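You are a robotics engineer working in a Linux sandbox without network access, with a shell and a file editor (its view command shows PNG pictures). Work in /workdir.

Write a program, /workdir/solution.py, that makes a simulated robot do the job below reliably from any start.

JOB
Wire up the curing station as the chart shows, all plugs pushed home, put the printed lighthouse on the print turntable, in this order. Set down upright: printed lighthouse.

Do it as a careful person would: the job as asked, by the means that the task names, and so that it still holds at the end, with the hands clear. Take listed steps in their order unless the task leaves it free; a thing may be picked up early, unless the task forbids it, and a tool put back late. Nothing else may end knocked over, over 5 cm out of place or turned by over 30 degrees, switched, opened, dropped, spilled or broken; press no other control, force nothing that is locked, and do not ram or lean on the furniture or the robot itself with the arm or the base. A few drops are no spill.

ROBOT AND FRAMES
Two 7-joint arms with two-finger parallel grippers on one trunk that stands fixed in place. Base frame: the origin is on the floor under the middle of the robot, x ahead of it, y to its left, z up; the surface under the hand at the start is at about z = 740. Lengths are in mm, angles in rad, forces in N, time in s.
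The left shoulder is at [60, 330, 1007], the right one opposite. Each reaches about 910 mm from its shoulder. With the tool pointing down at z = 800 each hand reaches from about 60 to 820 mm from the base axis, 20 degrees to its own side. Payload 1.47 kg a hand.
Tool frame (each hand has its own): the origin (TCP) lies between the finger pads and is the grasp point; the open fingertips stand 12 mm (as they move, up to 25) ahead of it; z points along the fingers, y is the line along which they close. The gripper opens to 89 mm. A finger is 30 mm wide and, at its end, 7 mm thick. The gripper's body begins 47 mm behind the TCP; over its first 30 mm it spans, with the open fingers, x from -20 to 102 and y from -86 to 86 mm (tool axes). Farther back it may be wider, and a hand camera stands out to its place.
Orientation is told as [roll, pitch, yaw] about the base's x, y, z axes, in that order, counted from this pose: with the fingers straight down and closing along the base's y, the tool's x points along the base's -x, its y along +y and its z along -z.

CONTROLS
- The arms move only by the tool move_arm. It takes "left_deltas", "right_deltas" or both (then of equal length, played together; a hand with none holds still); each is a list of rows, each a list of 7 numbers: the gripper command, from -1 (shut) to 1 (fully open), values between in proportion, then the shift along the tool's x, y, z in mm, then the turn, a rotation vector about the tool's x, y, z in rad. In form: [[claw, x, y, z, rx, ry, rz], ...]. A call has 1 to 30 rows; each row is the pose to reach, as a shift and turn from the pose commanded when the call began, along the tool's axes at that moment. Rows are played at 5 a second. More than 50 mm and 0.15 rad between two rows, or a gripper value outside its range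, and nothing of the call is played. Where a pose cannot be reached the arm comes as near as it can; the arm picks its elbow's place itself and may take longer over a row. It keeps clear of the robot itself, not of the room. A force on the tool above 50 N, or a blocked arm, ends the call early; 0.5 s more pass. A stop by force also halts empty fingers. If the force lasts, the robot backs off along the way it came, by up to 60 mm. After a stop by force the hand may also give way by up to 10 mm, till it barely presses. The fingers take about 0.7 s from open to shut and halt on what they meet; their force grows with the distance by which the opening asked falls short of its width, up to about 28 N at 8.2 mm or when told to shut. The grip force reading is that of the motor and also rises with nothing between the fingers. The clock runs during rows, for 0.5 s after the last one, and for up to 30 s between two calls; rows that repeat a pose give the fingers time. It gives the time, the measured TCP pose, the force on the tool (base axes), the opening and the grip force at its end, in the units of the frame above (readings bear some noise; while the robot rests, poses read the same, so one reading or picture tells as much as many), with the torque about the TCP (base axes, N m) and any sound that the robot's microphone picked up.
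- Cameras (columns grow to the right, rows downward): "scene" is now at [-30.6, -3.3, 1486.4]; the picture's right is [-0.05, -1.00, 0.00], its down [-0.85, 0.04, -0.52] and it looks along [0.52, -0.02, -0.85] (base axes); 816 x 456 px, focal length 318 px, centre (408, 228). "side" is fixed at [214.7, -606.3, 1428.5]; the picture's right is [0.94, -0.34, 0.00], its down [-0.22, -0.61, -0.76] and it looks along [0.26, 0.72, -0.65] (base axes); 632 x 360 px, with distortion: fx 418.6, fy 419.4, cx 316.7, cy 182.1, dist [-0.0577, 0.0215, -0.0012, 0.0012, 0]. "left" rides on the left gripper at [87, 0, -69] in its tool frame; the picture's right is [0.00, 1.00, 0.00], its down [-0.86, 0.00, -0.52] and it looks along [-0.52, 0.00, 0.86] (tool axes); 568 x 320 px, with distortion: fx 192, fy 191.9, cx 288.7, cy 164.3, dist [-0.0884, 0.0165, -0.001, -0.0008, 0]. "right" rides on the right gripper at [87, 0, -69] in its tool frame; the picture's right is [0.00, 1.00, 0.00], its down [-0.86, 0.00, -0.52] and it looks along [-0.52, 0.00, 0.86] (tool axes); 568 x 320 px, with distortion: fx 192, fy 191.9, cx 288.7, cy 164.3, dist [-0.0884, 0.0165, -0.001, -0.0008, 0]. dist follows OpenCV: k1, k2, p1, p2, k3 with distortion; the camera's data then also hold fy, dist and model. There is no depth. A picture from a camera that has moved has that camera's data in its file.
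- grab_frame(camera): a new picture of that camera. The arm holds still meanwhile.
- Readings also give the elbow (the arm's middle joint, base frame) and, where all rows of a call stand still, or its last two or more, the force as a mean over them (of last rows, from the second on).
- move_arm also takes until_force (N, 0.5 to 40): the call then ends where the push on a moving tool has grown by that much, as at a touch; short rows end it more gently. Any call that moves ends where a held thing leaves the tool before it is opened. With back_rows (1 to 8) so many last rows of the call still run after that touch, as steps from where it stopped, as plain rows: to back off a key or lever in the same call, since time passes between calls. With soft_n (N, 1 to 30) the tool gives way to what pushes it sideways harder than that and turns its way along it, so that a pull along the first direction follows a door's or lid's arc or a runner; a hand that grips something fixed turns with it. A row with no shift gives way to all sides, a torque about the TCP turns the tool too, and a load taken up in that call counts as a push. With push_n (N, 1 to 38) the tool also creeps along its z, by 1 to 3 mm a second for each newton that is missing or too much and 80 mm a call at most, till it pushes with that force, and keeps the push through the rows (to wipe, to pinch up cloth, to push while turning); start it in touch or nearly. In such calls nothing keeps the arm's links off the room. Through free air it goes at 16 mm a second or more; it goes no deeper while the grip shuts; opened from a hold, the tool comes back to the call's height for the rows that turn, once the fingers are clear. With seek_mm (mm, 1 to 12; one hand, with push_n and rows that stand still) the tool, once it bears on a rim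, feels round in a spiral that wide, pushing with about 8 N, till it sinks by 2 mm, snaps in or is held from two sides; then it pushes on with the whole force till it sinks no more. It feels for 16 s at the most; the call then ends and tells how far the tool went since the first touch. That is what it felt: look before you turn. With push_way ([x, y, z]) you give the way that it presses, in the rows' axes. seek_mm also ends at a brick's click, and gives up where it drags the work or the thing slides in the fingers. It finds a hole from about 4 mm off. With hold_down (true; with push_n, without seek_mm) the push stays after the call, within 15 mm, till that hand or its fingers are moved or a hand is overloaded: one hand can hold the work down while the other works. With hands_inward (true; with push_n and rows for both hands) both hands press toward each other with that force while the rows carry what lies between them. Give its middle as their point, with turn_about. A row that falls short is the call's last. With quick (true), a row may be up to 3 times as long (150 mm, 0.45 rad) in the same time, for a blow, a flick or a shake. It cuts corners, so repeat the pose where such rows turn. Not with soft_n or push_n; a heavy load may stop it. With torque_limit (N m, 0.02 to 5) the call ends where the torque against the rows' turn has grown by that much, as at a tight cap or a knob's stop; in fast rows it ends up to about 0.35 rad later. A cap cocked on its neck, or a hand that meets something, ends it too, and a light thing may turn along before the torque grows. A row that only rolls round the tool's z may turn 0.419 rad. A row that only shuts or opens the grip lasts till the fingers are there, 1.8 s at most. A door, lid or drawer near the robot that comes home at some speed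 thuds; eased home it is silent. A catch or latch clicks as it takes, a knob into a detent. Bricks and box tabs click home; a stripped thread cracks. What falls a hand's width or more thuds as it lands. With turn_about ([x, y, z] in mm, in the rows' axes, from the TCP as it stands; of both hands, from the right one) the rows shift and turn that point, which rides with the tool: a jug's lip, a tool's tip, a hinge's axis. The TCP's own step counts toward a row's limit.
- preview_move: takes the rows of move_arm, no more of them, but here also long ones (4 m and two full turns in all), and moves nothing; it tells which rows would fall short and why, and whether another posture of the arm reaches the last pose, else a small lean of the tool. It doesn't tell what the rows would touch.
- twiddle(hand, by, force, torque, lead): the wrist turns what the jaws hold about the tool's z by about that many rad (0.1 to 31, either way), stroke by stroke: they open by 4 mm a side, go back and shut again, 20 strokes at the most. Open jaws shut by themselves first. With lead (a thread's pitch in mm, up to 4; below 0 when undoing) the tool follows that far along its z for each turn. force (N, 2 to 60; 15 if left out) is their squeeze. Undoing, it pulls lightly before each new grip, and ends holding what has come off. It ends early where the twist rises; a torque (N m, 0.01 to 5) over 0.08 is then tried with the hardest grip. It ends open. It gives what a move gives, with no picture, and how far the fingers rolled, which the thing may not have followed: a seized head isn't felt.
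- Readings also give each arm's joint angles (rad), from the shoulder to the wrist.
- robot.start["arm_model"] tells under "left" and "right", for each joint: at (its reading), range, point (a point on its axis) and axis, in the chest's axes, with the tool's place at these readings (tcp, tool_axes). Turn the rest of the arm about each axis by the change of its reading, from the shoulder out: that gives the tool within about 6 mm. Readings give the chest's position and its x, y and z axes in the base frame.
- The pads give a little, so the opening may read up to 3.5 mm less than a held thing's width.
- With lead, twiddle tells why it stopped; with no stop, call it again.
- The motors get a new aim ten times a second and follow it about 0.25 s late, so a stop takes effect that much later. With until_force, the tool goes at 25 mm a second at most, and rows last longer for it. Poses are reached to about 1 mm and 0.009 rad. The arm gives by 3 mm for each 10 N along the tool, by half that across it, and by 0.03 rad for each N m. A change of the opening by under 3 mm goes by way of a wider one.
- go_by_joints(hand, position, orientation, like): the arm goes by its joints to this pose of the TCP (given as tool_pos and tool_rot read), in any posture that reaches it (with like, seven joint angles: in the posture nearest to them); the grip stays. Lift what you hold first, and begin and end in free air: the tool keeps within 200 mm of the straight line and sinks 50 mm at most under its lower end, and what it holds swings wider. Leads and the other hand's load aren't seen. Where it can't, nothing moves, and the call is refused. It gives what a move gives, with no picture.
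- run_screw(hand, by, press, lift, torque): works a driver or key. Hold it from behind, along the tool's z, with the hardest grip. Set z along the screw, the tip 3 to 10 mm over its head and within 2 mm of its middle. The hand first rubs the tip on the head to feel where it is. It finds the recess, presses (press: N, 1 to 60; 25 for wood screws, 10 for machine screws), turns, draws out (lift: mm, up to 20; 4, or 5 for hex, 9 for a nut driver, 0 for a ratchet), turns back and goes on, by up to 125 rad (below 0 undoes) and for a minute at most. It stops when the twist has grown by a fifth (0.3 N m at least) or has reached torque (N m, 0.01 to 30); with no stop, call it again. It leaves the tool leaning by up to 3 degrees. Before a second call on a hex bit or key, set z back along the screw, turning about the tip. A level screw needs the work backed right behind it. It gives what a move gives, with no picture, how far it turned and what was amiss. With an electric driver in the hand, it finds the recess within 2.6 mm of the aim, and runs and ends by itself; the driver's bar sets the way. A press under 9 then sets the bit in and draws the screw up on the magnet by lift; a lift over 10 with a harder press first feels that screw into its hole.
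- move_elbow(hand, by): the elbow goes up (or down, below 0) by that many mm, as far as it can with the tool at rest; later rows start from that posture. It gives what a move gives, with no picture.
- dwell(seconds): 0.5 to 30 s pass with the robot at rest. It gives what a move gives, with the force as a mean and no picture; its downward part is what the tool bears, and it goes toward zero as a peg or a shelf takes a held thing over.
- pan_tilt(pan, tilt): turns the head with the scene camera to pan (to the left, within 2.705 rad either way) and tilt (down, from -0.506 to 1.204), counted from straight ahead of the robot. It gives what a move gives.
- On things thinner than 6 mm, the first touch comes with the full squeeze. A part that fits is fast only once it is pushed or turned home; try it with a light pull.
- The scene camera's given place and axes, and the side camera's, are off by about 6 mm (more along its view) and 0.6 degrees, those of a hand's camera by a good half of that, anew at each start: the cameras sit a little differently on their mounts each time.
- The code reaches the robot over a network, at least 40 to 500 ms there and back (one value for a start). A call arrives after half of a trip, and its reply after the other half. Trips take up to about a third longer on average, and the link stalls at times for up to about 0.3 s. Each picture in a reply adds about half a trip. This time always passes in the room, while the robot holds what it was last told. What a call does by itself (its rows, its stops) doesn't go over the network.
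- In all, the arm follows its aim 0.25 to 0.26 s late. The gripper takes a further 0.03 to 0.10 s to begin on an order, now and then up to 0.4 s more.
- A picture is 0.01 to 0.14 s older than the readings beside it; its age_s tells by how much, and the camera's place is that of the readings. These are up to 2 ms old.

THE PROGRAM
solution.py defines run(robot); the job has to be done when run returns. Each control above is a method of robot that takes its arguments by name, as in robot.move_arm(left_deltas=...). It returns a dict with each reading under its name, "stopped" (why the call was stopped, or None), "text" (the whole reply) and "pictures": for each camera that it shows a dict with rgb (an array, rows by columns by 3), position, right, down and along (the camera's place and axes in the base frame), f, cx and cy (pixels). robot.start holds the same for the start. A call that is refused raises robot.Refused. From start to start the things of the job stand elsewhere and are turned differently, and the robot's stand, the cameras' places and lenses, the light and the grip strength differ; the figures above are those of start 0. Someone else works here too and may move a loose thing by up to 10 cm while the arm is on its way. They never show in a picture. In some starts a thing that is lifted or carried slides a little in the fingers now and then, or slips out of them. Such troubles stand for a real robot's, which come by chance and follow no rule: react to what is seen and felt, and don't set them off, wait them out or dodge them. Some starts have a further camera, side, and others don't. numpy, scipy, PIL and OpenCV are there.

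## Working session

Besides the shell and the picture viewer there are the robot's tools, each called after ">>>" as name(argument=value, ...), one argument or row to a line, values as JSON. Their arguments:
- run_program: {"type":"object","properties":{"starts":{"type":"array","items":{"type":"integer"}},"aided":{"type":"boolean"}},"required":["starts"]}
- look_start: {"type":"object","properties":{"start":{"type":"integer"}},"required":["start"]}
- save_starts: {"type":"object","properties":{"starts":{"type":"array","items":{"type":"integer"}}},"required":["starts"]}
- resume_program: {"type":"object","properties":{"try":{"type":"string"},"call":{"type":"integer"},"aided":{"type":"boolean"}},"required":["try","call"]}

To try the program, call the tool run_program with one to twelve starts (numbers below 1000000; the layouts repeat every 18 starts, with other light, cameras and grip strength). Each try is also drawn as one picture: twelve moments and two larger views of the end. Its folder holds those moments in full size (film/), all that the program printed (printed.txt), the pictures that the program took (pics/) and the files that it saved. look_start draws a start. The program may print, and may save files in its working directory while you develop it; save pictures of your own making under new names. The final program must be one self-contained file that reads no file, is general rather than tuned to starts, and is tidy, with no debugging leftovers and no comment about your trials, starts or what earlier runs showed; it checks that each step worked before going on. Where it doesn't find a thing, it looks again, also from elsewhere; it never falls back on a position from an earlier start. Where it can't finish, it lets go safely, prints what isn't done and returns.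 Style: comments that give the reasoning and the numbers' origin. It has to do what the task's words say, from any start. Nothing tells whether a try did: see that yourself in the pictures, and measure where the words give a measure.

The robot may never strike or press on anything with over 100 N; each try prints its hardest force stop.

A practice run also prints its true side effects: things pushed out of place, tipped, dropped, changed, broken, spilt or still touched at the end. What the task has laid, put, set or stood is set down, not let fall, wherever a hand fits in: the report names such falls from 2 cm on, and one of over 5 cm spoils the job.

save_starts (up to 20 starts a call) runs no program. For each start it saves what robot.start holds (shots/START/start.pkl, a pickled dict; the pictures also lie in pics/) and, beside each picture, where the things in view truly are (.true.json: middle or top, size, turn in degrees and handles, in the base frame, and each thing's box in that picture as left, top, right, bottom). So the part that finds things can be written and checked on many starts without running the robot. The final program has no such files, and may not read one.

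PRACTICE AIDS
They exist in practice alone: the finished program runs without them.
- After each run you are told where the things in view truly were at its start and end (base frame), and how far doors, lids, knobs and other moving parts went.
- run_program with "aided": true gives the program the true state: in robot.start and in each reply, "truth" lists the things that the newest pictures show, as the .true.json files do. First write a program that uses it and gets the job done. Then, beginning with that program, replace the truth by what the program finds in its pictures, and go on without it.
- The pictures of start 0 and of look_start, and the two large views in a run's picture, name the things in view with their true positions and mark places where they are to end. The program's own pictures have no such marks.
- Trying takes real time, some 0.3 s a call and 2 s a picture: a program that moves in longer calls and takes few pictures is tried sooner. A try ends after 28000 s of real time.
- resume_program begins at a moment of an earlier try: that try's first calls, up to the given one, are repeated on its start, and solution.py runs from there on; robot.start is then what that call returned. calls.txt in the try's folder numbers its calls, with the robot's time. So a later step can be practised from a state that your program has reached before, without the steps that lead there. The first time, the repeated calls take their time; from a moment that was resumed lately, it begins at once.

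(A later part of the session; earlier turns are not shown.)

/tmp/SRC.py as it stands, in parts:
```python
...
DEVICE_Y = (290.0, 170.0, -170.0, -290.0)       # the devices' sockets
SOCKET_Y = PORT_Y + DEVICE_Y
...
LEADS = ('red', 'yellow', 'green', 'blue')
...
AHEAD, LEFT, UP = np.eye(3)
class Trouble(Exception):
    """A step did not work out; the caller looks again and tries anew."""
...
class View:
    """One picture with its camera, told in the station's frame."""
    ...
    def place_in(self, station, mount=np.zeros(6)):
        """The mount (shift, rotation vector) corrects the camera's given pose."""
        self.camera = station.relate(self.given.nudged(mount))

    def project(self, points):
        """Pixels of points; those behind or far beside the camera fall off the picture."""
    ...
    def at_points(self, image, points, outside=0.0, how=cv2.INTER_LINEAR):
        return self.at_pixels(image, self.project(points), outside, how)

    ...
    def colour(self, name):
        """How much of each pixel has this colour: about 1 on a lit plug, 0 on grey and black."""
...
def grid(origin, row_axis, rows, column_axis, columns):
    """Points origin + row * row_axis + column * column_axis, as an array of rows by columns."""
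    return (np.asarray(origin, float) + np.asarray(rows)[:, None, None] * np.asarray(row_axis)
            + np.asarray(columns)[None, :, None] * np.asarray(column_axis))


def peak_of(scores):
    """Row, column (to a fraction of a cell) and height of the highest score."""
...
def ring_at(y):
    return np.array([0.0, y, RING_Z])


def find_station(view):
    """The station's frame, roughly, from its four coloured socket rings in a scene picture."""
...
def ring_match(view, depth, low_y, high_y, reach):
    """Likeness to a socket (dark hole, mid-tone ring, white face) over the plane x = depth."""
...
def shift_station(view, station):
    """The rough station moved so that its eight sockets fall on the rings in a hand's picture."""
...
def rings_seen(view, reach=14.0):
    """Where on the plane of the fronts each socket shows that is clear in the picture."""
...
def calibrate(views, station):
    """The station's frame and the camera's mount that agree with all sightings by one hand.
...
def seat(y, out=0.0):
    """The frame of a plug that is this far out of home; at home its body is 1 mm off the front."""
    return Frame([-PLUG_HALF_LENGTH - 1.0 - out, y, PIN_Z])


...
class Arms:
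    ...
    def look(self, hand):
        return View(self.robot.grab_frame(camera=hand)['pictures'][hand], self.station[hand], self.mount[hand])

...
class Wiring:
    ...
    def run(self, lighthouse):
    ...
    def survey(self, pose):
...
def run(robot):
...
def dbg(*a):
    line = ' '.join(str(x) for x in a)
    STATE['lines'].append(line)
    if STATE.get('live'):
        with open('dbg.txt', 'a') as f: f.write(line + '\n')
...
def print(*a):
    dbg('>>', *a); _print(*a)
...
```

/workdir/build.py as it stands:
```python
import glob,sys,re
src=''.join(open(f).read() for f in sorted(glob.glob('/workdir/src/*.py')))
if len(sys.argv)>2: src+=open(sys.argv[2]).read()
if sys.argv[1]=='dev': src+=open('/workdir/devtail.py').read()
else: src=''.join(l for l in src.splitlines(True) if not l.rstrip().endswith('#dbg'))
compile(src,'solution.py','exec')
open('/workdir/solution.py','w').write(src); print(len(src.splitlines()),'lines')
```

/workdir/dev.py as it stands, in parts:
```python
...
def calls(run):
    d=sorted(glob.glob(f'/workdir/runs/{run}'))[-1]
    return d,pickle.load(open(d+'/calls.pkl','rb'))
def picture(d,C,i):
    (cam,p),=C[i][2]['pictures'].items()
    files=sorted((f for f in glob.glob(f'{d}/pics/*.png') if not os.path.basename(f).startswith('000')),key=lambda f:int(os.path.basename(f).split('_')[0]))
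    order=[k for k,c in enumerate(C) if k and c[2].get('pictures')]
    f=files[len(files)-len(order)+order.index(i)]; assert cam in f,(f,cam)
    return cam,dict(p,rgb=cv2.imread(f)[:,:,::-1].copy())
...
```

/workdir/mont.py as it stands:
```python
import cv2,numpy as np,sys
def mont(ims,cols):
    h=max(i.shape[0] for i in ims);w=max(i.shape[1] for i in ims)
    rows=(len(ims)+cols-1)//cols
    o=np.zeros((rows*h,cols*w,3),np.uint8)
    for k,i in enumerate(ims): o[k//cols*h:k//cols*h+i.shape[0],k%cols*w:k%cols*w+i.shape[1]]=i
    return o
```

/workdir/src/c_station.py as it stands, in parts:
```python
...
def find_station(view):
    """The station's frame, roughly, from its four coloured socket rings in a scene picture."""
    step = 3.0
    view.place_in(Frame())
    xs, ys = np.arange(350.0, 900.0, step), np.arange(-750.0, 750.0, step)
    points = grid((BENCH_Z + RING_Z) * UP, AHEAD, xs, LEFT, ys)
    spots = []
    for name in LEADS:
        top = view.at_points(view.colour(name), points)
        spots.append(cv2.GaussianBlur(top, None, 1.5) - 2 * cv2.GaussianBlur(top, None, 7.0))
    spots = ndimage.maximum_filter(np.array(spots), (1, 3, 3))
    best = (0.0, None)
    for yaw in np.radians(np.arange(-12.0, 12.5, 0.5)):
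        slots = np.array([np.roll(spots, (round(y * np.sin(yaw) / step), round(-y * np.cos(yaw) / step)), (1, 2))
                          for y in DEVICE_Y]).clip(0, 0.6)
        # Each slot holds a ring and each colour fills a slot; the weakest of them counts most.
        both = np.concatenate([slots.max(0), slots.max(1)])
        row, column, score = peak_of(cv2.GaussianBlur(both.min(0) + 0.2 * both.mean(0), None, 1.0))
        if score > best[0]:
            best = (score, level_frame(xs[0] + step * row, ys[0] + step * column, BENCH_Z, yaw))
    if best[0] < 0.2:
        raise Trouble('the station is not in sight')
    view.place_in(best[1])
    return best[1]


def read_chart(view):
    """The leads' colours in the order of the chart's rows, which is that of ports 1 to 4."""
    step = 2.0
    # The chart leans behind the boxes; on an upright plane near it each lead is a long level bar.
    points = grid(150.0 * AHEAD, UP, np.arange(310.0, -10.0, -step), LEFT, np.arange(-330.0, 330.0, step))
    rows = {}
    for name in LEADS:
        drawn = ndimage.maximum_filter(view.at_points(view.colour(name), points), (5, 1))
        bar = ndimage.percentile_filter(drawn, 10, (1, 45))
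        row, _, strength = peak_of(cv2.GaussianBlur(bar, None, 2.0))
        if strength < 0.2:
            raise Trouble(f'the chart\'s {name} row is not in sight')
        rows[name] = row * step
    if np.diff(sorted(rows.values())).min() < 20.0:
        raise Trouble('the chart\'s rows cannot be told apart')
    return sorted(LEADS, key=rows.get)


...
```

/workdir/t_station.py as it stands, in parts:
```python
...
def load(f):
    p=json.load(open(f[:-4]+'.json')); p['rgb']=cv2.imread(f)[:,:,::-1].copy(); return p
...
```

```bash
cd /workdir && cat > t_margins.py <<'E'
import glob,re,numpy as np,pickle,sys
rows=[]
for d in sorted(glob.glob(sys.argv[1] if len(sys.argv)>1 else 'runs/02[0359]_start*')):
    L=open(d+'/dbg.txt').read().splitlines()
    def vals(pat): return [float(m.group(1)) for l in L for m in [re.search(pat,l)] if m]
    sv=vals(r'^   (?:red|green|blue|yellow) \(.*\) ([\d.]+)$'); bc=vals(r'before closing \(.*?\) ([\d.-]+) miss'); ih=vals(r'in hand .*slip \(.*?\) ([\d.-]+)$')
    se=vals(r'   seat .*\) ([\d.-]+)$'); tw=vals(r'   tower \(.*\) ([\d.-]+)$'); th=vals(r'tower in hand \(.*\) ([\d.-]+)$'); ts=vals(r'tower set \(.*\) ([\d.-]+)$')
    so=vals(r'   seat .* out ([\d.-]+) ')
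    C=pickle.load(open(d+'/calls.pkl','rb')); f=[C[0][2]['pictures'][h]['f'] for h in('left','right')]
    m=lambda v:(min(v),np.median(v)) if v else (np.nan,np.nan)
    rows.append((d[5:],f,m(sv),m(bc),m(ih),m(se),m(tw),m(th),m(ts),(max(so) if so else 0,np.median(so) if so else 0),sum('SURVEY' in l for l in L)))
print('run f | survey(.55) | before(.6) | inhand(.6) | seat(.5) | tower(.6) | t.inhand(.55) | t.set(.7) | out')
for r in rows: print(r[0],'%3d %3d'%tuple(r[1]),*['| %.2f %.2f'%x for x in r[2:-1]],r[-1])
E
python3 t_margins.py
```

```text
run f | survey(.55) | before(.6) | inhand(.6) | seat(.5) | tower(.6) | t.inhand(.55) | t.set(.7) | out
020_start300 192 192 | 0.88 0.93 | 0.92 0.93 | 0.83 0.91 | 0.90 0.94 | 0.03 0.90 | 0.87 0.87 | 0.89 0.90 | 1.58 0.26 12
020_start301 192 192 | 0.89 0.91 | 0.90 0.93 | 0.82 0.90 | 0.89 0.94 | 0.83 0.89 | 0.88 0.89 | 0.12 0.87 | 2.82 0.73 11
020_start302 192 192 | nan nan | nan nan | nan nan | nan nan | nan nan | nan nan | nan nan | 0.00 0.00 0
020_start303 192 192 | 0.89 0.92 | 0.92 0.93 | 0.84 0.93 | 0.89 0.94 | 0.87 0.91 | 0.84 0.84 | 0.89 0.90 | 1.15 0.00 11
020_start304 192 192 | 0.56 0.90 | 0.89 0.92 | 0.80 0.91 | 0.92 0.94 | 0.86 0.89 | 0.89 0.89 | 0.85 0.89 | 1.41 0.39 10
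020_start305 192 192 | 0.90 0.93 | 0.86 0.91 | 0.83 0.91 | 0.93 0.95 | 0.86 0.89 | 0.89 0.89 | 0.87 0.88 | 0.88 0.34 12
020_start306 192 192 | 0.91 0.94 | 0.88 0.94 | 0.82 0.91 | 0.92 0.94 | 0.87 0.89 | 0.78 0.78 | 0.85 0.88 | 0.96 0.33 11
020_start307 192 192 | 0.88 0.92 | 0.87 0.91 | 0.82 0.91 | 0.92 0.94 | 0.88 0.89 | 0.88 0.88 | 0.87 0.88 | 1.09 0.36 12
020_start308 192 192 | 0.88 0.91 | 0.85 0.88 | 0.79 0.91 | 0.90 0.94 | 0.05 0.87 | 0.87 0.87 | 0.85 0.86 | 1.60 0.28 11
020_start309 192 192 | 0.86 0.91 | 0.85 0.93 | 0.86 0.92 | 0.91 0.93 | 0.84 0.89 | 0.88 0.88 | 0.86 0.87 | 2.60 0.40 12
020_start310 192 192 | nan nan | nan nan | nan nan | nan nan | nan nan | nan nan | nan nan | 0.00 0.00 0
020_start311 192 192 | 0.56 0.93 | 0.78 0.92 | 0.83 0.90 | 0.92 0.94 | 0.87 0.89 | 0.89 0.89 | 0.87 0.88 | 2.09 0.47 13
023_start312 192 192 | 0.92 0.94 | 0.88 0.92 | 0.79 0.93 | 0.92 0.94 | 0.91 0.91 | 0.78 0.78 | 0.89 0.90 | 1.37 0.47 12
023_start313 192 192 | 0.84 0.91 | 0.86 0.91 | 0.82 0.92 | 0.82 0.93 | 0.06 0.48 | nan nan | nan nan | 2.85 1.01 13
023_start314 192 192 | 0.55 0.94 | 0.87 0.93 | 0.81 0.91 | 0.89 0.94 | 0.87 0.89 | 0.86 0.90 | 0.87 0.89 | 2.77 0.72 12
023_start315 192 192 | 0.84 0.93 | 0.85 0.93 | 0.78 0.90 | 0.90 0.94 | 0.88 0.90 | 0.85 0.85 | 0.87 0.88 | 1.34 0.36 12
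023_start316 192 192 | 0.90 0.93 | 0.83 0.94 | 0.81 0.92 | 0.92 0.94 | 0.86 0.88 | 0.87 0.87 | 0.86 0.89 | 1.11 0.21 11
023_start317 192 192 | 0.62 0.93 | 0.89 0.94 | 0.79 0.92 | 0.91 0.94 | 0.86 0.89 | 0.89 0.89 | 0.84 0.85 | 1.52 0.16 11
023_start318 192 192 | 0.90 0.94 | 0.91 0.94 | 0.84 0.93 | 0.92 0.95 | 0.88 0.91 | 0.83 0.83 | 0.90 0.91 | 1.22 0.68 12
023_start319 192 192 | 0.55 0.92 | 0.81 0.94 | 0.79 0.90 | 0.92 0.94 | 0.87 0.90 | 0.86 0.86 | 0.88 0.88 | 1.03 0.62 11
023_start320 192 192 | 0.90 0.94 | 0.90 0.94 | 0.80 0.91 | 0.93 0.94 | 0.89 0.90 | 0.79 0.79 | 0.85 0.87 | 1.22 0.12 12
023_start321 192 192 | 0.88 0.91 | 0.84 0.92 | 0.79 0.92 | 0.93 0.94 | 0.85 0.89 | 0.86 0.86 | 0.87 0.89 | 1.12 0.48 11
023_start322 192 192 | 0.89 0.91 | 0.89 0.92 | 0.79 0.92 | 0.91 0.94 | 0.88 0.90 | 0.91 0.91 | 0.86 0.88 | 1.63 0.51 10
023_start323 192 192 | 0.85 0.90 | 0.85 0.92 | 0.80 0.91 | 0.86 0.93 | 0.85 0.87 | 0.88 0.88 | 0.82 0.84 | 3.11 0.86 13
025_start324 192 192 | 0.82 0.91 | 0.88 0.92 | 0.82 0.93 | 0.90 0.94 | 0.87 0.89 | 0.90 0.90 | 0.87 0.88 | 2.49 0.64 12
025_start325 192 192 | 0.91 0.93 | 0.87 0.93 | 0.83 0.91 | 0.90 0.94 | 0.88 0.90 | 0.93 0.93 | 0.78 0.88 | 3.18 0.65 14
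025_start326 192 192 | 0.89 0.93 | 0.88 0.93 | 0.79 0.91 | 0.90 0.95 | 0.90 0.91 | 0.91 0.91 | 0.84 0.87 | 1.10 0.41 11
025_start327 192 192 | 0.84 0.94 | 0.72 0.93 | 0.52 0.94 | 0.91 0.94 | 0.88 0.90 | 0.92 0.92 | 0.86 0.87 | 1.84 1.03 13
025_start328 192 192 | 0.88 0.93 | 0.88 0.93 | 0.85 0.93 | 0.93 0.94 | 0.87 0.89 | 0.87 0.87 | 0.85 0.87 | 0.86 0.22 12
025_start329 192 192 | 0.57 0.94 | 0.88 0.94 | 0.87 0.93 | 0.91 0.94 | 0.88 0.89 | 0.93 0.93 | 0.86 0.87 | 0.90 0.39 11
025_start330 192 192 | 0.88 0.91 | 0.85 0.91 | 0.82 0.90 | 0.92 0.93 | 0.88 0.90 | 0.88 0.88 | 0.87 0.88 | 0.97 0.46 12
025_start331 192 192 | 0.88 0.92 | 0.87 0.91 | 0.84 0.93 | 0.93 0.94 | 0.87 0.89 | 0.91 0.91 | 0.86 0.86 | 1.60 0.34 10
025_start332 192 192 | 0.56 0.92 | 0.85 0.93 | 0.84 0.92 | 0.90 0.94 | 0.88 0.91 | 0.89 0.89 | 0.89 0.89 | 0.99 0.47 11
025_start333 192 192 | 0.86 0.92 | 0.86 0.92 | 0.79 0.90 | 0.91 0.94 | 0.87 0.90 | 0.79 0.79 | 0.85 0.90 | 1.72 0.50 11
025_start334 192 192 | 0.90 0.93 | 0.87 0.93 | 0.81 0.92 | 0.92 0.95 | 0.89 0.91 | 0.89 0.89 | 0.87 0.89 | 0.94 0.14 11
025_start335 192 192 | 0.89 0.92 | 0.86 0.92 | 0.79 0.90 | 0.91 0.94 | 0.86 0.90 | 0.87 0.87 | 0.85 0.87 | 1.33 0.73 11
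029_start336 192 192 | 0.91 0.94 | 0.91 0.94 | 0.81 0.92 | 0.92 0.95 | 0.89 0.91 | 0.89 0.89 | 0.90 0.90 | 2.43 0.90 13
029_start337 192 192 | 0.86 0.91 | 0.85 0.92 | 0.80 0.90 | 0.91 0.94 | 0.90 0.90 | 0.79 0.79 | 0.87 0.89 | 1.16 0.54 11
029_start338 192 192 | 0.89 0.91 | 0.88 0.94 | 0.83 0.92 | 0.92 0.94 | 0.85 0.89 | 0.91 0.91 | 0.86 0.86 | 0.44 -0.17 12
029_start339 192 192 | 0.88 0.92 | 0.91 0.93 | 0.85 0.92 | 0.92 0.94 | 0.88 0.90 | 0.84 0.84 | 0.88 0.88 | 0.90 0.22 11
029_start340 192 192 | 0.56 0.90 | 0.89 0.93 | 0.83 0.92 | 0.90 0.94 | 0.89 0.91 | 0.90 0.90 | 0.85 0.87 | 0.88 0.17 10
029_start341 192 192 | 0.89 0.92 | 0.88 0.92 | 0.83 0.91 | 0.89 0.94 | 0.85 0.86 | 0.89 0.89 | 0.84 0.86 | 1.87 0.47 12
029_start342 192 192 | 0.90 0.93 | 0.89 0.92 | 0.84 0.92 | 0.91 0.94 | 0.86 0.90 | 0.91 0.91 | 0.88 0.89 | 2.34 0.81 13
029_start343 192 192 | 0.90 0.93 | 0.87 0.91 | 0.80 0.90 | 0.89 0.95 | 0.87 0.89 | 0.92 0.92 | 0.87 0.90 | 1.00 0.54 12
029_start344 192 192 | 0.87 0.91 | 0.85 0.90 | 0.87 0.92 | 0.88 0.93 | 0.88 0.90 | 0.89 0.89 | 0.86 0.86 | 1.30 0.41 12
029_start345 192 192 | 0.89 0.93 | 0.82 0.91 | 0.77 0.91 | 0.91 0.94 | 0.86 0.89 | 0.86 0.86 | 0.87 0.88 | 1.81 0.64 12
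029_start346 192 192 | 0.88 0.91 | 0.83 0.93 | 0.83 0.94 | 0.92 0.94 | 0.87 0.89 | 0.83 0.83 | 0.86 0.88 | 1.22 0.41 12
029_start347 192 192 | 0.64 0.94 | 0.89 0.94 | 0.79 0.91 | 0.90 0.94 | 0.88 0.90 | 0.92 0.92 | 0.87 0.89 | 1.47 0.67 12
```

```bash
cd /workdir && cat > t_cal.py <<'E'
from dev import *
import dev
from multiprocessing import Pool
def chart_scores(view):
    step=2.0
    points = grid(150.0 * AHEAD, UP, np.arange(310.0, -10.0, -step), LEFT, np.arange(-330.0, 330.0, step))
    ch=[]
    for name in LEADS:
        drawn = ndimage.maximum_filter(view.at_points(view.colour(name), points), (5, 1))
        bar = cv2.GaussianBlur(ndimage.percentile_filter(drawn, 10, (1, 45)), None, 2.0)
        row, _, s = peak_of(bar); r=int(row); bar[max(r-12,0):r+13]=0; ch.append((s,bar.max()))
    return np.array(ch)
def one(run):
    d,C=calls(os.path.basename(run))
    idx=[i for i,c in enumerate(C) if i and c[0]=='grab_frame']
    sc=[i for i in idx if C[i][1]['camera']=='scene']
    try:
        scene=View(picture(d,C,sc[-1])[1]); station=find_station(scene); ch=chart_scores(scene)
        out=[]; allv=[]
        hs=[i for i in idx if i>sc[-1]][:8]
        for k in (0,4):
            V=[View(picture(d,C,i)[1],station) for i in hs[k:k+4]]
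            v=V[0]; shifts=np.arange(-36.,37.); best=0
            for depth in shifts[::6]:
                scores,_,ys=ring_match(v,depth,min(SOCKET_Y)+shifts[0],max(SOCKET_Y)+shifts[-1],12.0)
                line=ndimage.maximum_filter1d(np.maximum(scores.max(0)-0.6,0),9)
                best=max(best,ndimage.gaussian_filter1d(sum(np.interp(shifts+y,ys,line) for y in SOCKET_Y),2).max())
            s1=shift_station(V[0],station)
            for v in V: v.place_in(s1)
            n=[len(rings_seen(v)) for v in V]; seen=[(v,rings_seen(v)) for v in V]
            sight=[(v,[ring_at(y) for y in f],v.project(list(f.values()))) for v,f in seen if f]
            station,mount=calibrate(V,s1)
            for v in V: v.place_in(station,mount)
            miss=np.median(np.abs(np.concatenate([(v.project(r)-p).ravel() for v,r,p in sight])))
            out.append((best,sum(n),miss)); allv+=V
        angles=np.linspace(0,2*np.pi,16,endpoint=False)[:,None]
        points=np.array([ring_at(y)+7.5*(np.cos(angles)*UP+np.sin(angles)*LEFT) for y in DEVICE_Y])
        sh=np.sort([np.max([np.median(v.at_points(v.colour(n),points),1) for v in allv],0) for n in LEADS],1)
        return run[5:],ch[:,0].min(),ch[:,1].max(),(ch[:,0]/(ch[:,1]+1e-3)).min(),out,sh[:,-1].min(),sh[:,-2].max()
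    except Exception as e: return run[5:],repr(e)
with Pool(2) as P:
    for r in P.imap(one,sorted(glob.glob('runs/02[359]_start*'))):
        print(r if len(r)==2 else '%s chart %.2f wrong %.2f ratio %.1f'%r[:4]+''.join(' | shift %.2f n %d miss %.2f'%o for o in r[4])+' | ring %.2f %.2f'%r[5:])
E
timeout 570 python3 t_cal.py
```

```text
023_start312 chart 0.56 wrong 0.21 ratio 3.2 | shift 2.19 n 23 miss 0.06 | shift 2.22 n 23 miss 0.08 | ring 0.76 0.00
023_start313 chart 0.58 wrong 0.06 ratio 9.6 | shift 2.06 n 23 miss 0.05 | shift 2.08 n 23 miss 0.08 | ring 0.74 0.00
023_start314 chart 0.60 wrong 0.10 ratio 6.1 | shift 2.52 n 24 miss 0.07 | shift 2.12 n 23 miss 0.10 | ring 0.86 0.00
023_start315 chart 0.59 wrong 0.06 ratio 10.2 | shift 2.04 n 22 miss 0.10 | shift 2.29 n 23 miss 0.09 | ring 0.79 0.00
023_start316 chart 0.51 wrong 0.08 ratio 6.9 | shift 2.06 n 23 miss 0.05 | shift 2.22 n 23 miss 0.09 | ring 0.79 0.00
023_start317 chart 0.64 wrong 0.10 ratio 6.9 | shift 2.24 n 23 miss 0.07 | shift 2.29 n 24 miss 0.04 | ring 0.70 0.00
023_start318 chart 0.41 wrong 0.06 ratio 6.3 | shift 2.15 n 23 miss 0.07 | shift 2.06 n 23 miss 0.06 | ring 0.86 0.00
023_start319 chart 0.40 wrong 0.07 ratio 5.3 | shift 2.09 n 23 miss 0.06 | shift 2.19 n 23 miss 0.08 | ring 0.85 0.00
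023_start320 chart 0.48 wrong 0.04 ratio 12.2 | shift 2.56 n 25 miss 0.06 | shift 2.19 n 23 miss 0.06 | ring 0.73 0.00
023_start321 chart 0.49 wrong 0.06 ratio 8.6 | shift 2.13 n 23 miss 0.06 | shift 2.16 n 24 miss 0.07 | ring 0.86 0.01
023_start322 chart 0.34 wrong 0.16 ratio 2.8 | shift 2.10 n 23 miss 0.05 | shift 2.20 n 24 miss 0.10 | ring 0.80 0.01
023_start323 chart 0.42 wrong 0.08 ratio 5.2 | shift 2.10 n 24 miss 0.07 | shift 2.20 n 23 miss 0.06 | ring 0.69 0.02
025_start324 chart 0.44 wrong 0.08 ratio 5.6 | shift 2.16 n 23 miss 0.07 | shift 2.25 n 24 miss 0.08 | ring 0.70 0.02
025_start325 chart 0.63 wrong 0.06 ratio 12.0 | shift 2.41 n 24 miss 0.07 | shift 2.08 n 23 miss 0.06 | ring 0.73 0.00
025_start326 chart 0.40 wrong 0.28 ratio 1.7 | shift 2.06 n 23 miss 0.07 | shift 2.21 n 23 miss 0.06 | ring 0.83 0.00
025_start327 chart 0.53 wrong 0.06 ratio 10.6 | shift 2.29 n 23 miss 0.06 | shift 2.10 n 23 miss 0.06 | ring 0.75 0.01
025_start328 chart 0.57 wrong 0.06 ratio 8.6 | shift 2.25 n 24 miss 0.07 | shift 2.12 n 23 miss 0.06 | ring 0.85 0.00
025_start329 chart 0.48 wrong 0.05 ratio 8.9 | shift 2.56 n 25 miss 0.07 | shift 2.29 n 23 miss 0.06 | ring 0.74 0.00
025_start330 chart 0.36 wrong 0.25 ratio 2.1 | shift 2.34 n 23 miss 0.09 | shift 2.00 n 24 miss 0.06 | ring 0.72 0.00
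025_start331 chart 0.56 wrong 0.05 ratio 10.2 | shift 2.18 n 23 miss 0.08 | shift 2.13 n 24 miss 0.05 | ring 0.81 0.00
025_start332 chart 0.38 wrong 0.08 ratio 6.1 | shift 2.17 n 24 miss 0.06 | shift 2.27 n 23 miss 0.07 | ring 0.85 0.01
025_start333 chart 0.49 wrong 0.05 ratio 9.1 | shift 2.22 n 23 miss 0.06 | shift 2.15 n 23 miss 0.09 | ring 0.89 0.00
025_start334 chart 0.41 wrong 0.08 ratio 5.8 | shift 2.10 n 22 miss 0.08 | shift 2.15 n 24 miss 0.09 | ring 0.87 0.00
025_start335 chart 0.50 wrong 0.07 ratio 7.0 | shift 2.45 n 22 miss 0.06 | shift 2.20 n 23 miss 0.08 | ring 0.69 0.01
029_start336 chart 0.58 wrong 0.07 ratio 9.1 | shift 2.53 n 24 miss 0.07 | shift 2.25 n 24 miss 0.06 | ring 0.82 0.01
029_start337 chart 0.33 wrong 0.11 ratio 3.1 | shift 2.01 n 23 miss 0.06 | shift 2.16 n 23 miss 0.08 | ring 0.84 0.00
029_start338 chart 0.56 wrong 0.05 ratio 12.7 | shift 2.10 n 23 miss 0.12 | shift 2.24 n 23 miss 0.06 | ring 0.75 0.00
029_start339 chart 0.67 wrong 0.05 ratio 12.1 | shift 2.10 n 23 miss 0.08 | shift 2.15 n 23 miss 0.07 | ring 0.80 0.00
029_start340 chart 0.36 wrong 0.18 ratio 2.3 | shift 1.87 n 22 miss 0.08 | shift 2.12 n 24 miss 0.09 | ring 0.79 0.01
029_start341 chart 0.41 wrong 0.12 ratio 3.2 | shift 2.36 n 23 miss 0.06 | shift 2.23 n 23 miss 0.09 | ring 0.71 0.00
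029_start342 chart 0.25 wrong 0.08 ratio 3.8 | shift 2.17 n 24 miss 0.06 | shift 2.33 n 24 miss 0.06 | ring 0.77 0.01
029_start343 chart 0.53 wrong 0.05 ratio 10.2 | shift 2.45 n 24 miss 0.07 | shift 2.24 n 23 miss 0.07 | ring 0.74 0.00
029_start344 chart 0.55 wrong 0.22 ratio 2.6 | shift 2.12 n 23 miss 0.09 | shift 2.26 n 23 miss 0.06 | ring 0.84 0.00
029_start345 chart 0.42 wrong 0.07 ratio 5.9 | shift 2.06 n 23 miss 0.08 | shift 2.23 n 23 miss 0.08 | ring 0.78 0.02
029_start346 chart 0.52 wrong 0.07 ratio 7.1 | shift 2.09 n 23 miss 0.08 | shift 2.18 n 24 miss 0.11 | ring 0.63 0.00
029_start347 chart 0.70 wrong 0.07 ratio 10.2 | shift 2.17 n 19 miss 0.07 | shift 2.12 n 23 miss 0.07 | ring 0.69 0.00
```

>>> save_starts(
  starts=[1000,1001,1002,1003,1004,1005,1006,1007,1008,1009,1010,1011,1012,1013,1014,1015,1016,1017,1018,1019],
)

```text
shots/1000: start.pkl, pics/000_scene.true.json, pics/000_right.true.json, pics/000_left.true.json, pics/000_side.true.json
shots/1001: start.pkl, pics/000_scene.true.json, pics/000_right.true.json, pics/000_left.true.json, pics/000_side.true.json
shots/1002: start.pkl, pics/000_scene.true.json, pics/000_right.true.json, pics/000_left.true.json, pics/000_side.true.json
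shots/1003: start.pkl, pics/000_scene.true.json, pics/000_right.true.json, pics/000_left.true.json, pics/000_side.true.json
shots/1004: start.pkl, pics/000_scene.true.json, pics/000_right.true.json, pics/000_left.true.json, pics/000_side.true.json
shots/1005: start.pkl, pics/000_scene.true.json, pics/000_right.true.json, pics/000_left.true.json, pics/000_side.true.json
shots/1006: start.pkl, pics/000_scene.true.json, pics/000_right.true.json, pics/000_left.true.json, pics/000_side.true.json
shots/1007: start.pkl, pics/000_scene.true.json, pics/000_right.true.json, pics/000_left.true.json, pics/000_side.true.json
shots/1008: start.pkl, pics/000_scene.true.json, pics/000_right.true.json, pics/000_left.true.json, pics/000_side.true.json
shots/1009: start.pkl, pics/000_scene.true.json, pics/000_right.true.json, pics/000_left.true.json, pics/000_side.true.json
shots/1010: start.pkl, pics/000_scene.true.json, pics/000_right.true.json, pics/000_left.true.json, pics/000_side.true.json
shots/1011: start.pkl, pics/000_scene.true.json, pics/000_right.true.json, pics/000_left.true.json, pics/000_side.true.json
shots/1012: start.pkl, pics/000_scene.true.json, pics/000_right.true.json, pics/000_left.true.json, pics/000_side.true.json
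shots/1013: start.pkl, pics/000_scene.true.json, pics/000_right.true.json, pics/000_left.true.json, pics/000_side.true.json
shots/1014: start.pkl, pics/000_scene.true.json, pics/000_right.true.json, pics/000_left.true.json, pics/000_side.true.json
shots/1015: start.pkl, pics/000_scene.true.json, pics/000_right.true.json, pics/000_left.true.json, pics/000_side.true.json
shots/1016: start.pkl, pics/000_scene.true.json, pics/000_right.true.json, pics/000_left.true.json, pics/000_side.true.json
shots/1017: start.pkl, pics/000_scene.true.json, pics/000_right.true.json, pics/000_left.true.json, pics/000_side.true.json
shots/1018: start.pkl, pics/000_scene.true.json, pics/000_right.true.json, pics/000_left.true.json, pics/000_side.true.json
shots/1019: start.pkl, pics/000_scene.true.json, pics/000_right.true.json, pics/000_left.true.json, pics/000_side.true.json
```

```bash
cd /workdir && cat > t_chart.py <<'E'
from dev import *
ims=[]
for run in ['025_start326','025_start330','029_start340','029_start342']:
    d,C=calls(run); i=[i for i,c in enumerate(C) if i and c[0]=='grab_frame' and c[1]['camera']=='scene'][-1]
    v=View(picture(d,C,i)[1]); find_station(v)
    step=2.0
    points = grid(150.0 * AHEAD, UP, np.arange(310.0, -10.0, -step), LEFT, np.arange(330.0, -330.0, -step))
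    im=np.clip(v.at_points(v.balanced,points)[:,:,::-1]*190,0,255).astype(np.uint8).copy(); ims.append(im)
    for name in LEADS:
        drawn = ndimage.maximum_filter(v.at_points(v.colour(name), points), (5, 1))
        bar = cv2.GaussianBlur(ndimage.percentile_filter(drawn, 10, (1, 45)), None, 2.0)
        b=bar.copy(); row,col,s=peak_of(b); r=int(row); b[max(r-12,0):r+13]=0; r2,c2,s2=peak_of(b)
        print(run,name,round(row),round(col),round(s,2),'second',round(r2),round(c2),round(s2,2))
        if name=='yellow': ims.append(cv2.cvtColor(np.clip(drawn*400,0,255).astype(np.uint8),cv2.COLOR_GRAY2BGR)); ims.append(cv2.cvtColor(np.clip(bar*400,0,255).astype(np.uint8),cv2.COLOR_GRAY2BGR))
cv2.imwrite('v/s.png',mont(ims,3))
E
python3 t_chart.py
```

```text
025_start326 red 41 108 0.49 second 159 0 0.29
025_start326 yellow 117 137 0.47 second 39 193 0.02
025_start326 green 65 110 0.49 second 47 15 0.02
025_start326 blue 91 105 0.4 second 138 294 0.09
025_start330 red 38 191 0.52 second 159 0 0.32
025_start330 yellow 118 198 0.47 second 151 0 0.01
025_start330 green 64 194 0.46 second 28 0 0.02
025_start330 blue 90 164 0.36 second 108 329 0.08
029_start340 red 33 128 0.42 second 159 0 0.24
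029_start340 yellow 110 122 0.37 second 69 33 0.02
029_start340 green 58 124 0.37 second 33 0 0.03
029_start340 blue 83 157 0.36 second 124 302 0.08
029_start342 red 39 166 0.33 second 124 153 0.03
029_start342 yellow 118 169 0.25 second 146 241 0.03
029_start342 green 65 163 0.3 second 30 0 0.04
029_start342 blue 91 135 0.3 second 122 300 0.08
```

View /workdir/v/s.png

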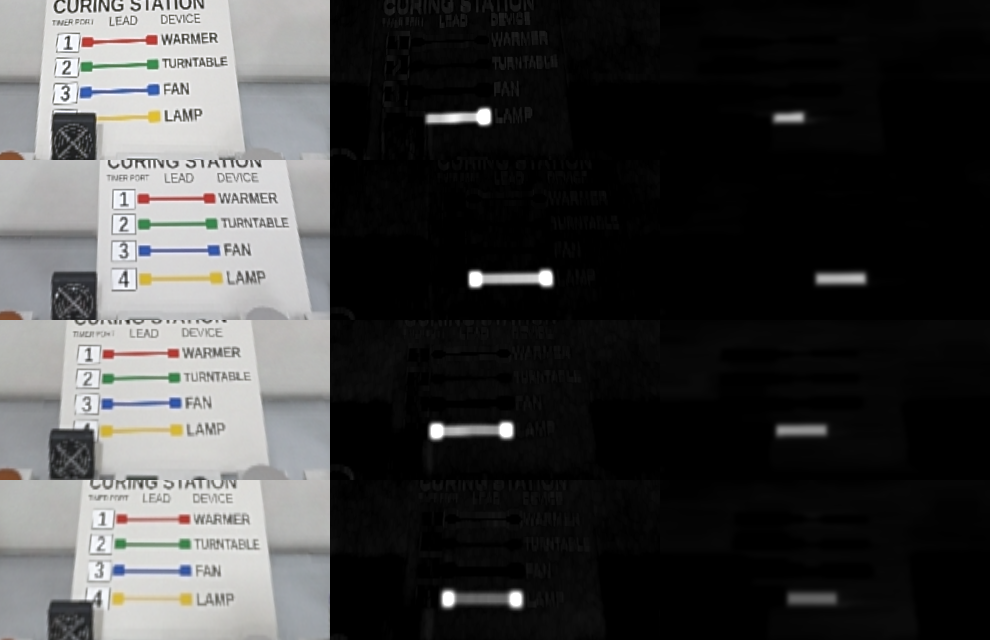

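```bash
cd /workdir && python3 - <<'E'
p='src/c_station.py'; s=open(p).read()
s=s.replace('''    if best[0] < 0.2:
        raise Trouble('the station is not in sight')''','''    if best[0] < 0.11:      # a soft picture of the rings gives 0.2, a chance match less than 0.08
        raise Trouble('the station is not in sight')''')
s=s.replace("np.arange(310.0, -10.0, -step), LEFT","np.arange(310.0, 20.0, -step), LEFT")
s=s.replace("bar = ndimage.percentile_filter(drawn, 10, (1, 45))","bar = ndimage.percentile_filter(drawn, 10, (1, 45), mode='constant')")
s=s.replace("        if strength < 0.2:","        if strength < 0.12:")
s=s.replace('''    if np.diff(sorted(rows.values())).min() < 20.0:
''','''    gaps = np.diff(sorted(rows.values()))
    if gaps.min() < 20.0 or np.ptp(gaps) > 0.4 * gaps.mean():       # they are evenly spaced
''')
open(p,'w').write(s)
E
cat > t_chart2.py <<'E'
from dev import *
from multiprocessing import Pool
def load(f):
    p=json.load(open(f[:-4]+'.json')); p['rgb']=cv2.imread(f)[:,:,::-1].copy(); return p
def one(f):
    v=View(load(f))
    try: find_station(v)
    except Trouble as t: return f,str(t)
    step=2.0
    points = grid(150.0 * AHEAD, UP, np.arange(310.0, 20.0, -step), LEFT, np.arange(-330.0, 330.0, step)); ch=[]
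    for name in LEADS:
        drawn = ndimage.maximum_filter(v.at_points(v.colour(name), points), (5, 1))
        bar = cv2.GaussianBlur(ndimage.percentile_filter(drawn, 10, (1, 45), mode='constant'), None, 2.0)
        row,_,s=peak_of(bar); r=int(row); bar[max(r-12,0):r+13]=0; ch.append((row*step,s,bar.max()))
    ch=np.array(ch); g=np.diff(np.sort(ch[:,0]))
    try: order=''.join(c[0] for c in read_chart(v))
    except Trouble as t: order=str(t)
    return f,order,ch[:,1].min(),(ch[:,1]/(ch[:,2]+1e-3)).min(),np.ptp(g)/g.mean()
fs=sorted(glob.glob('runs/02[0-9]_start*/pics/00[1-9]_scene.png'))
with Pool(2) as P: R=P.map(one,fs)
print(len(R),Counter(r[1] for r in R))
G=[r for r in R if len(r)>2]
print('weakest',min(r[2] for r in G),'worst ratio',min(r[3] for r in G),'uneven',max(r[4] for r in G))
fs=sorted(glob.glob('shots/*/pics/000_scene.png'))
with Pool(2) as P: R=P.map(one,fs)
print('start pictures (arms may block)',len(R),Counter(r[1] for r in R))
E
timeout 570 python3 t_chart2.py
```

```text
78 Counter({'rgby': 78})
weakest 0.24515782296657562 worst ratio 3.033571739864058 uneven 0.17035789260215697
start pictures (arms may block) 38 Counter({'rgby': 35, "the chart's blue row is not in sight": 2, "the chart's red row is not in sight": 1})
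```

```bash
cd /workdir && rm -rf old/src_029 && cp -r src old/src_029 && python3 build.py dev
```

```text
2052 lines
```

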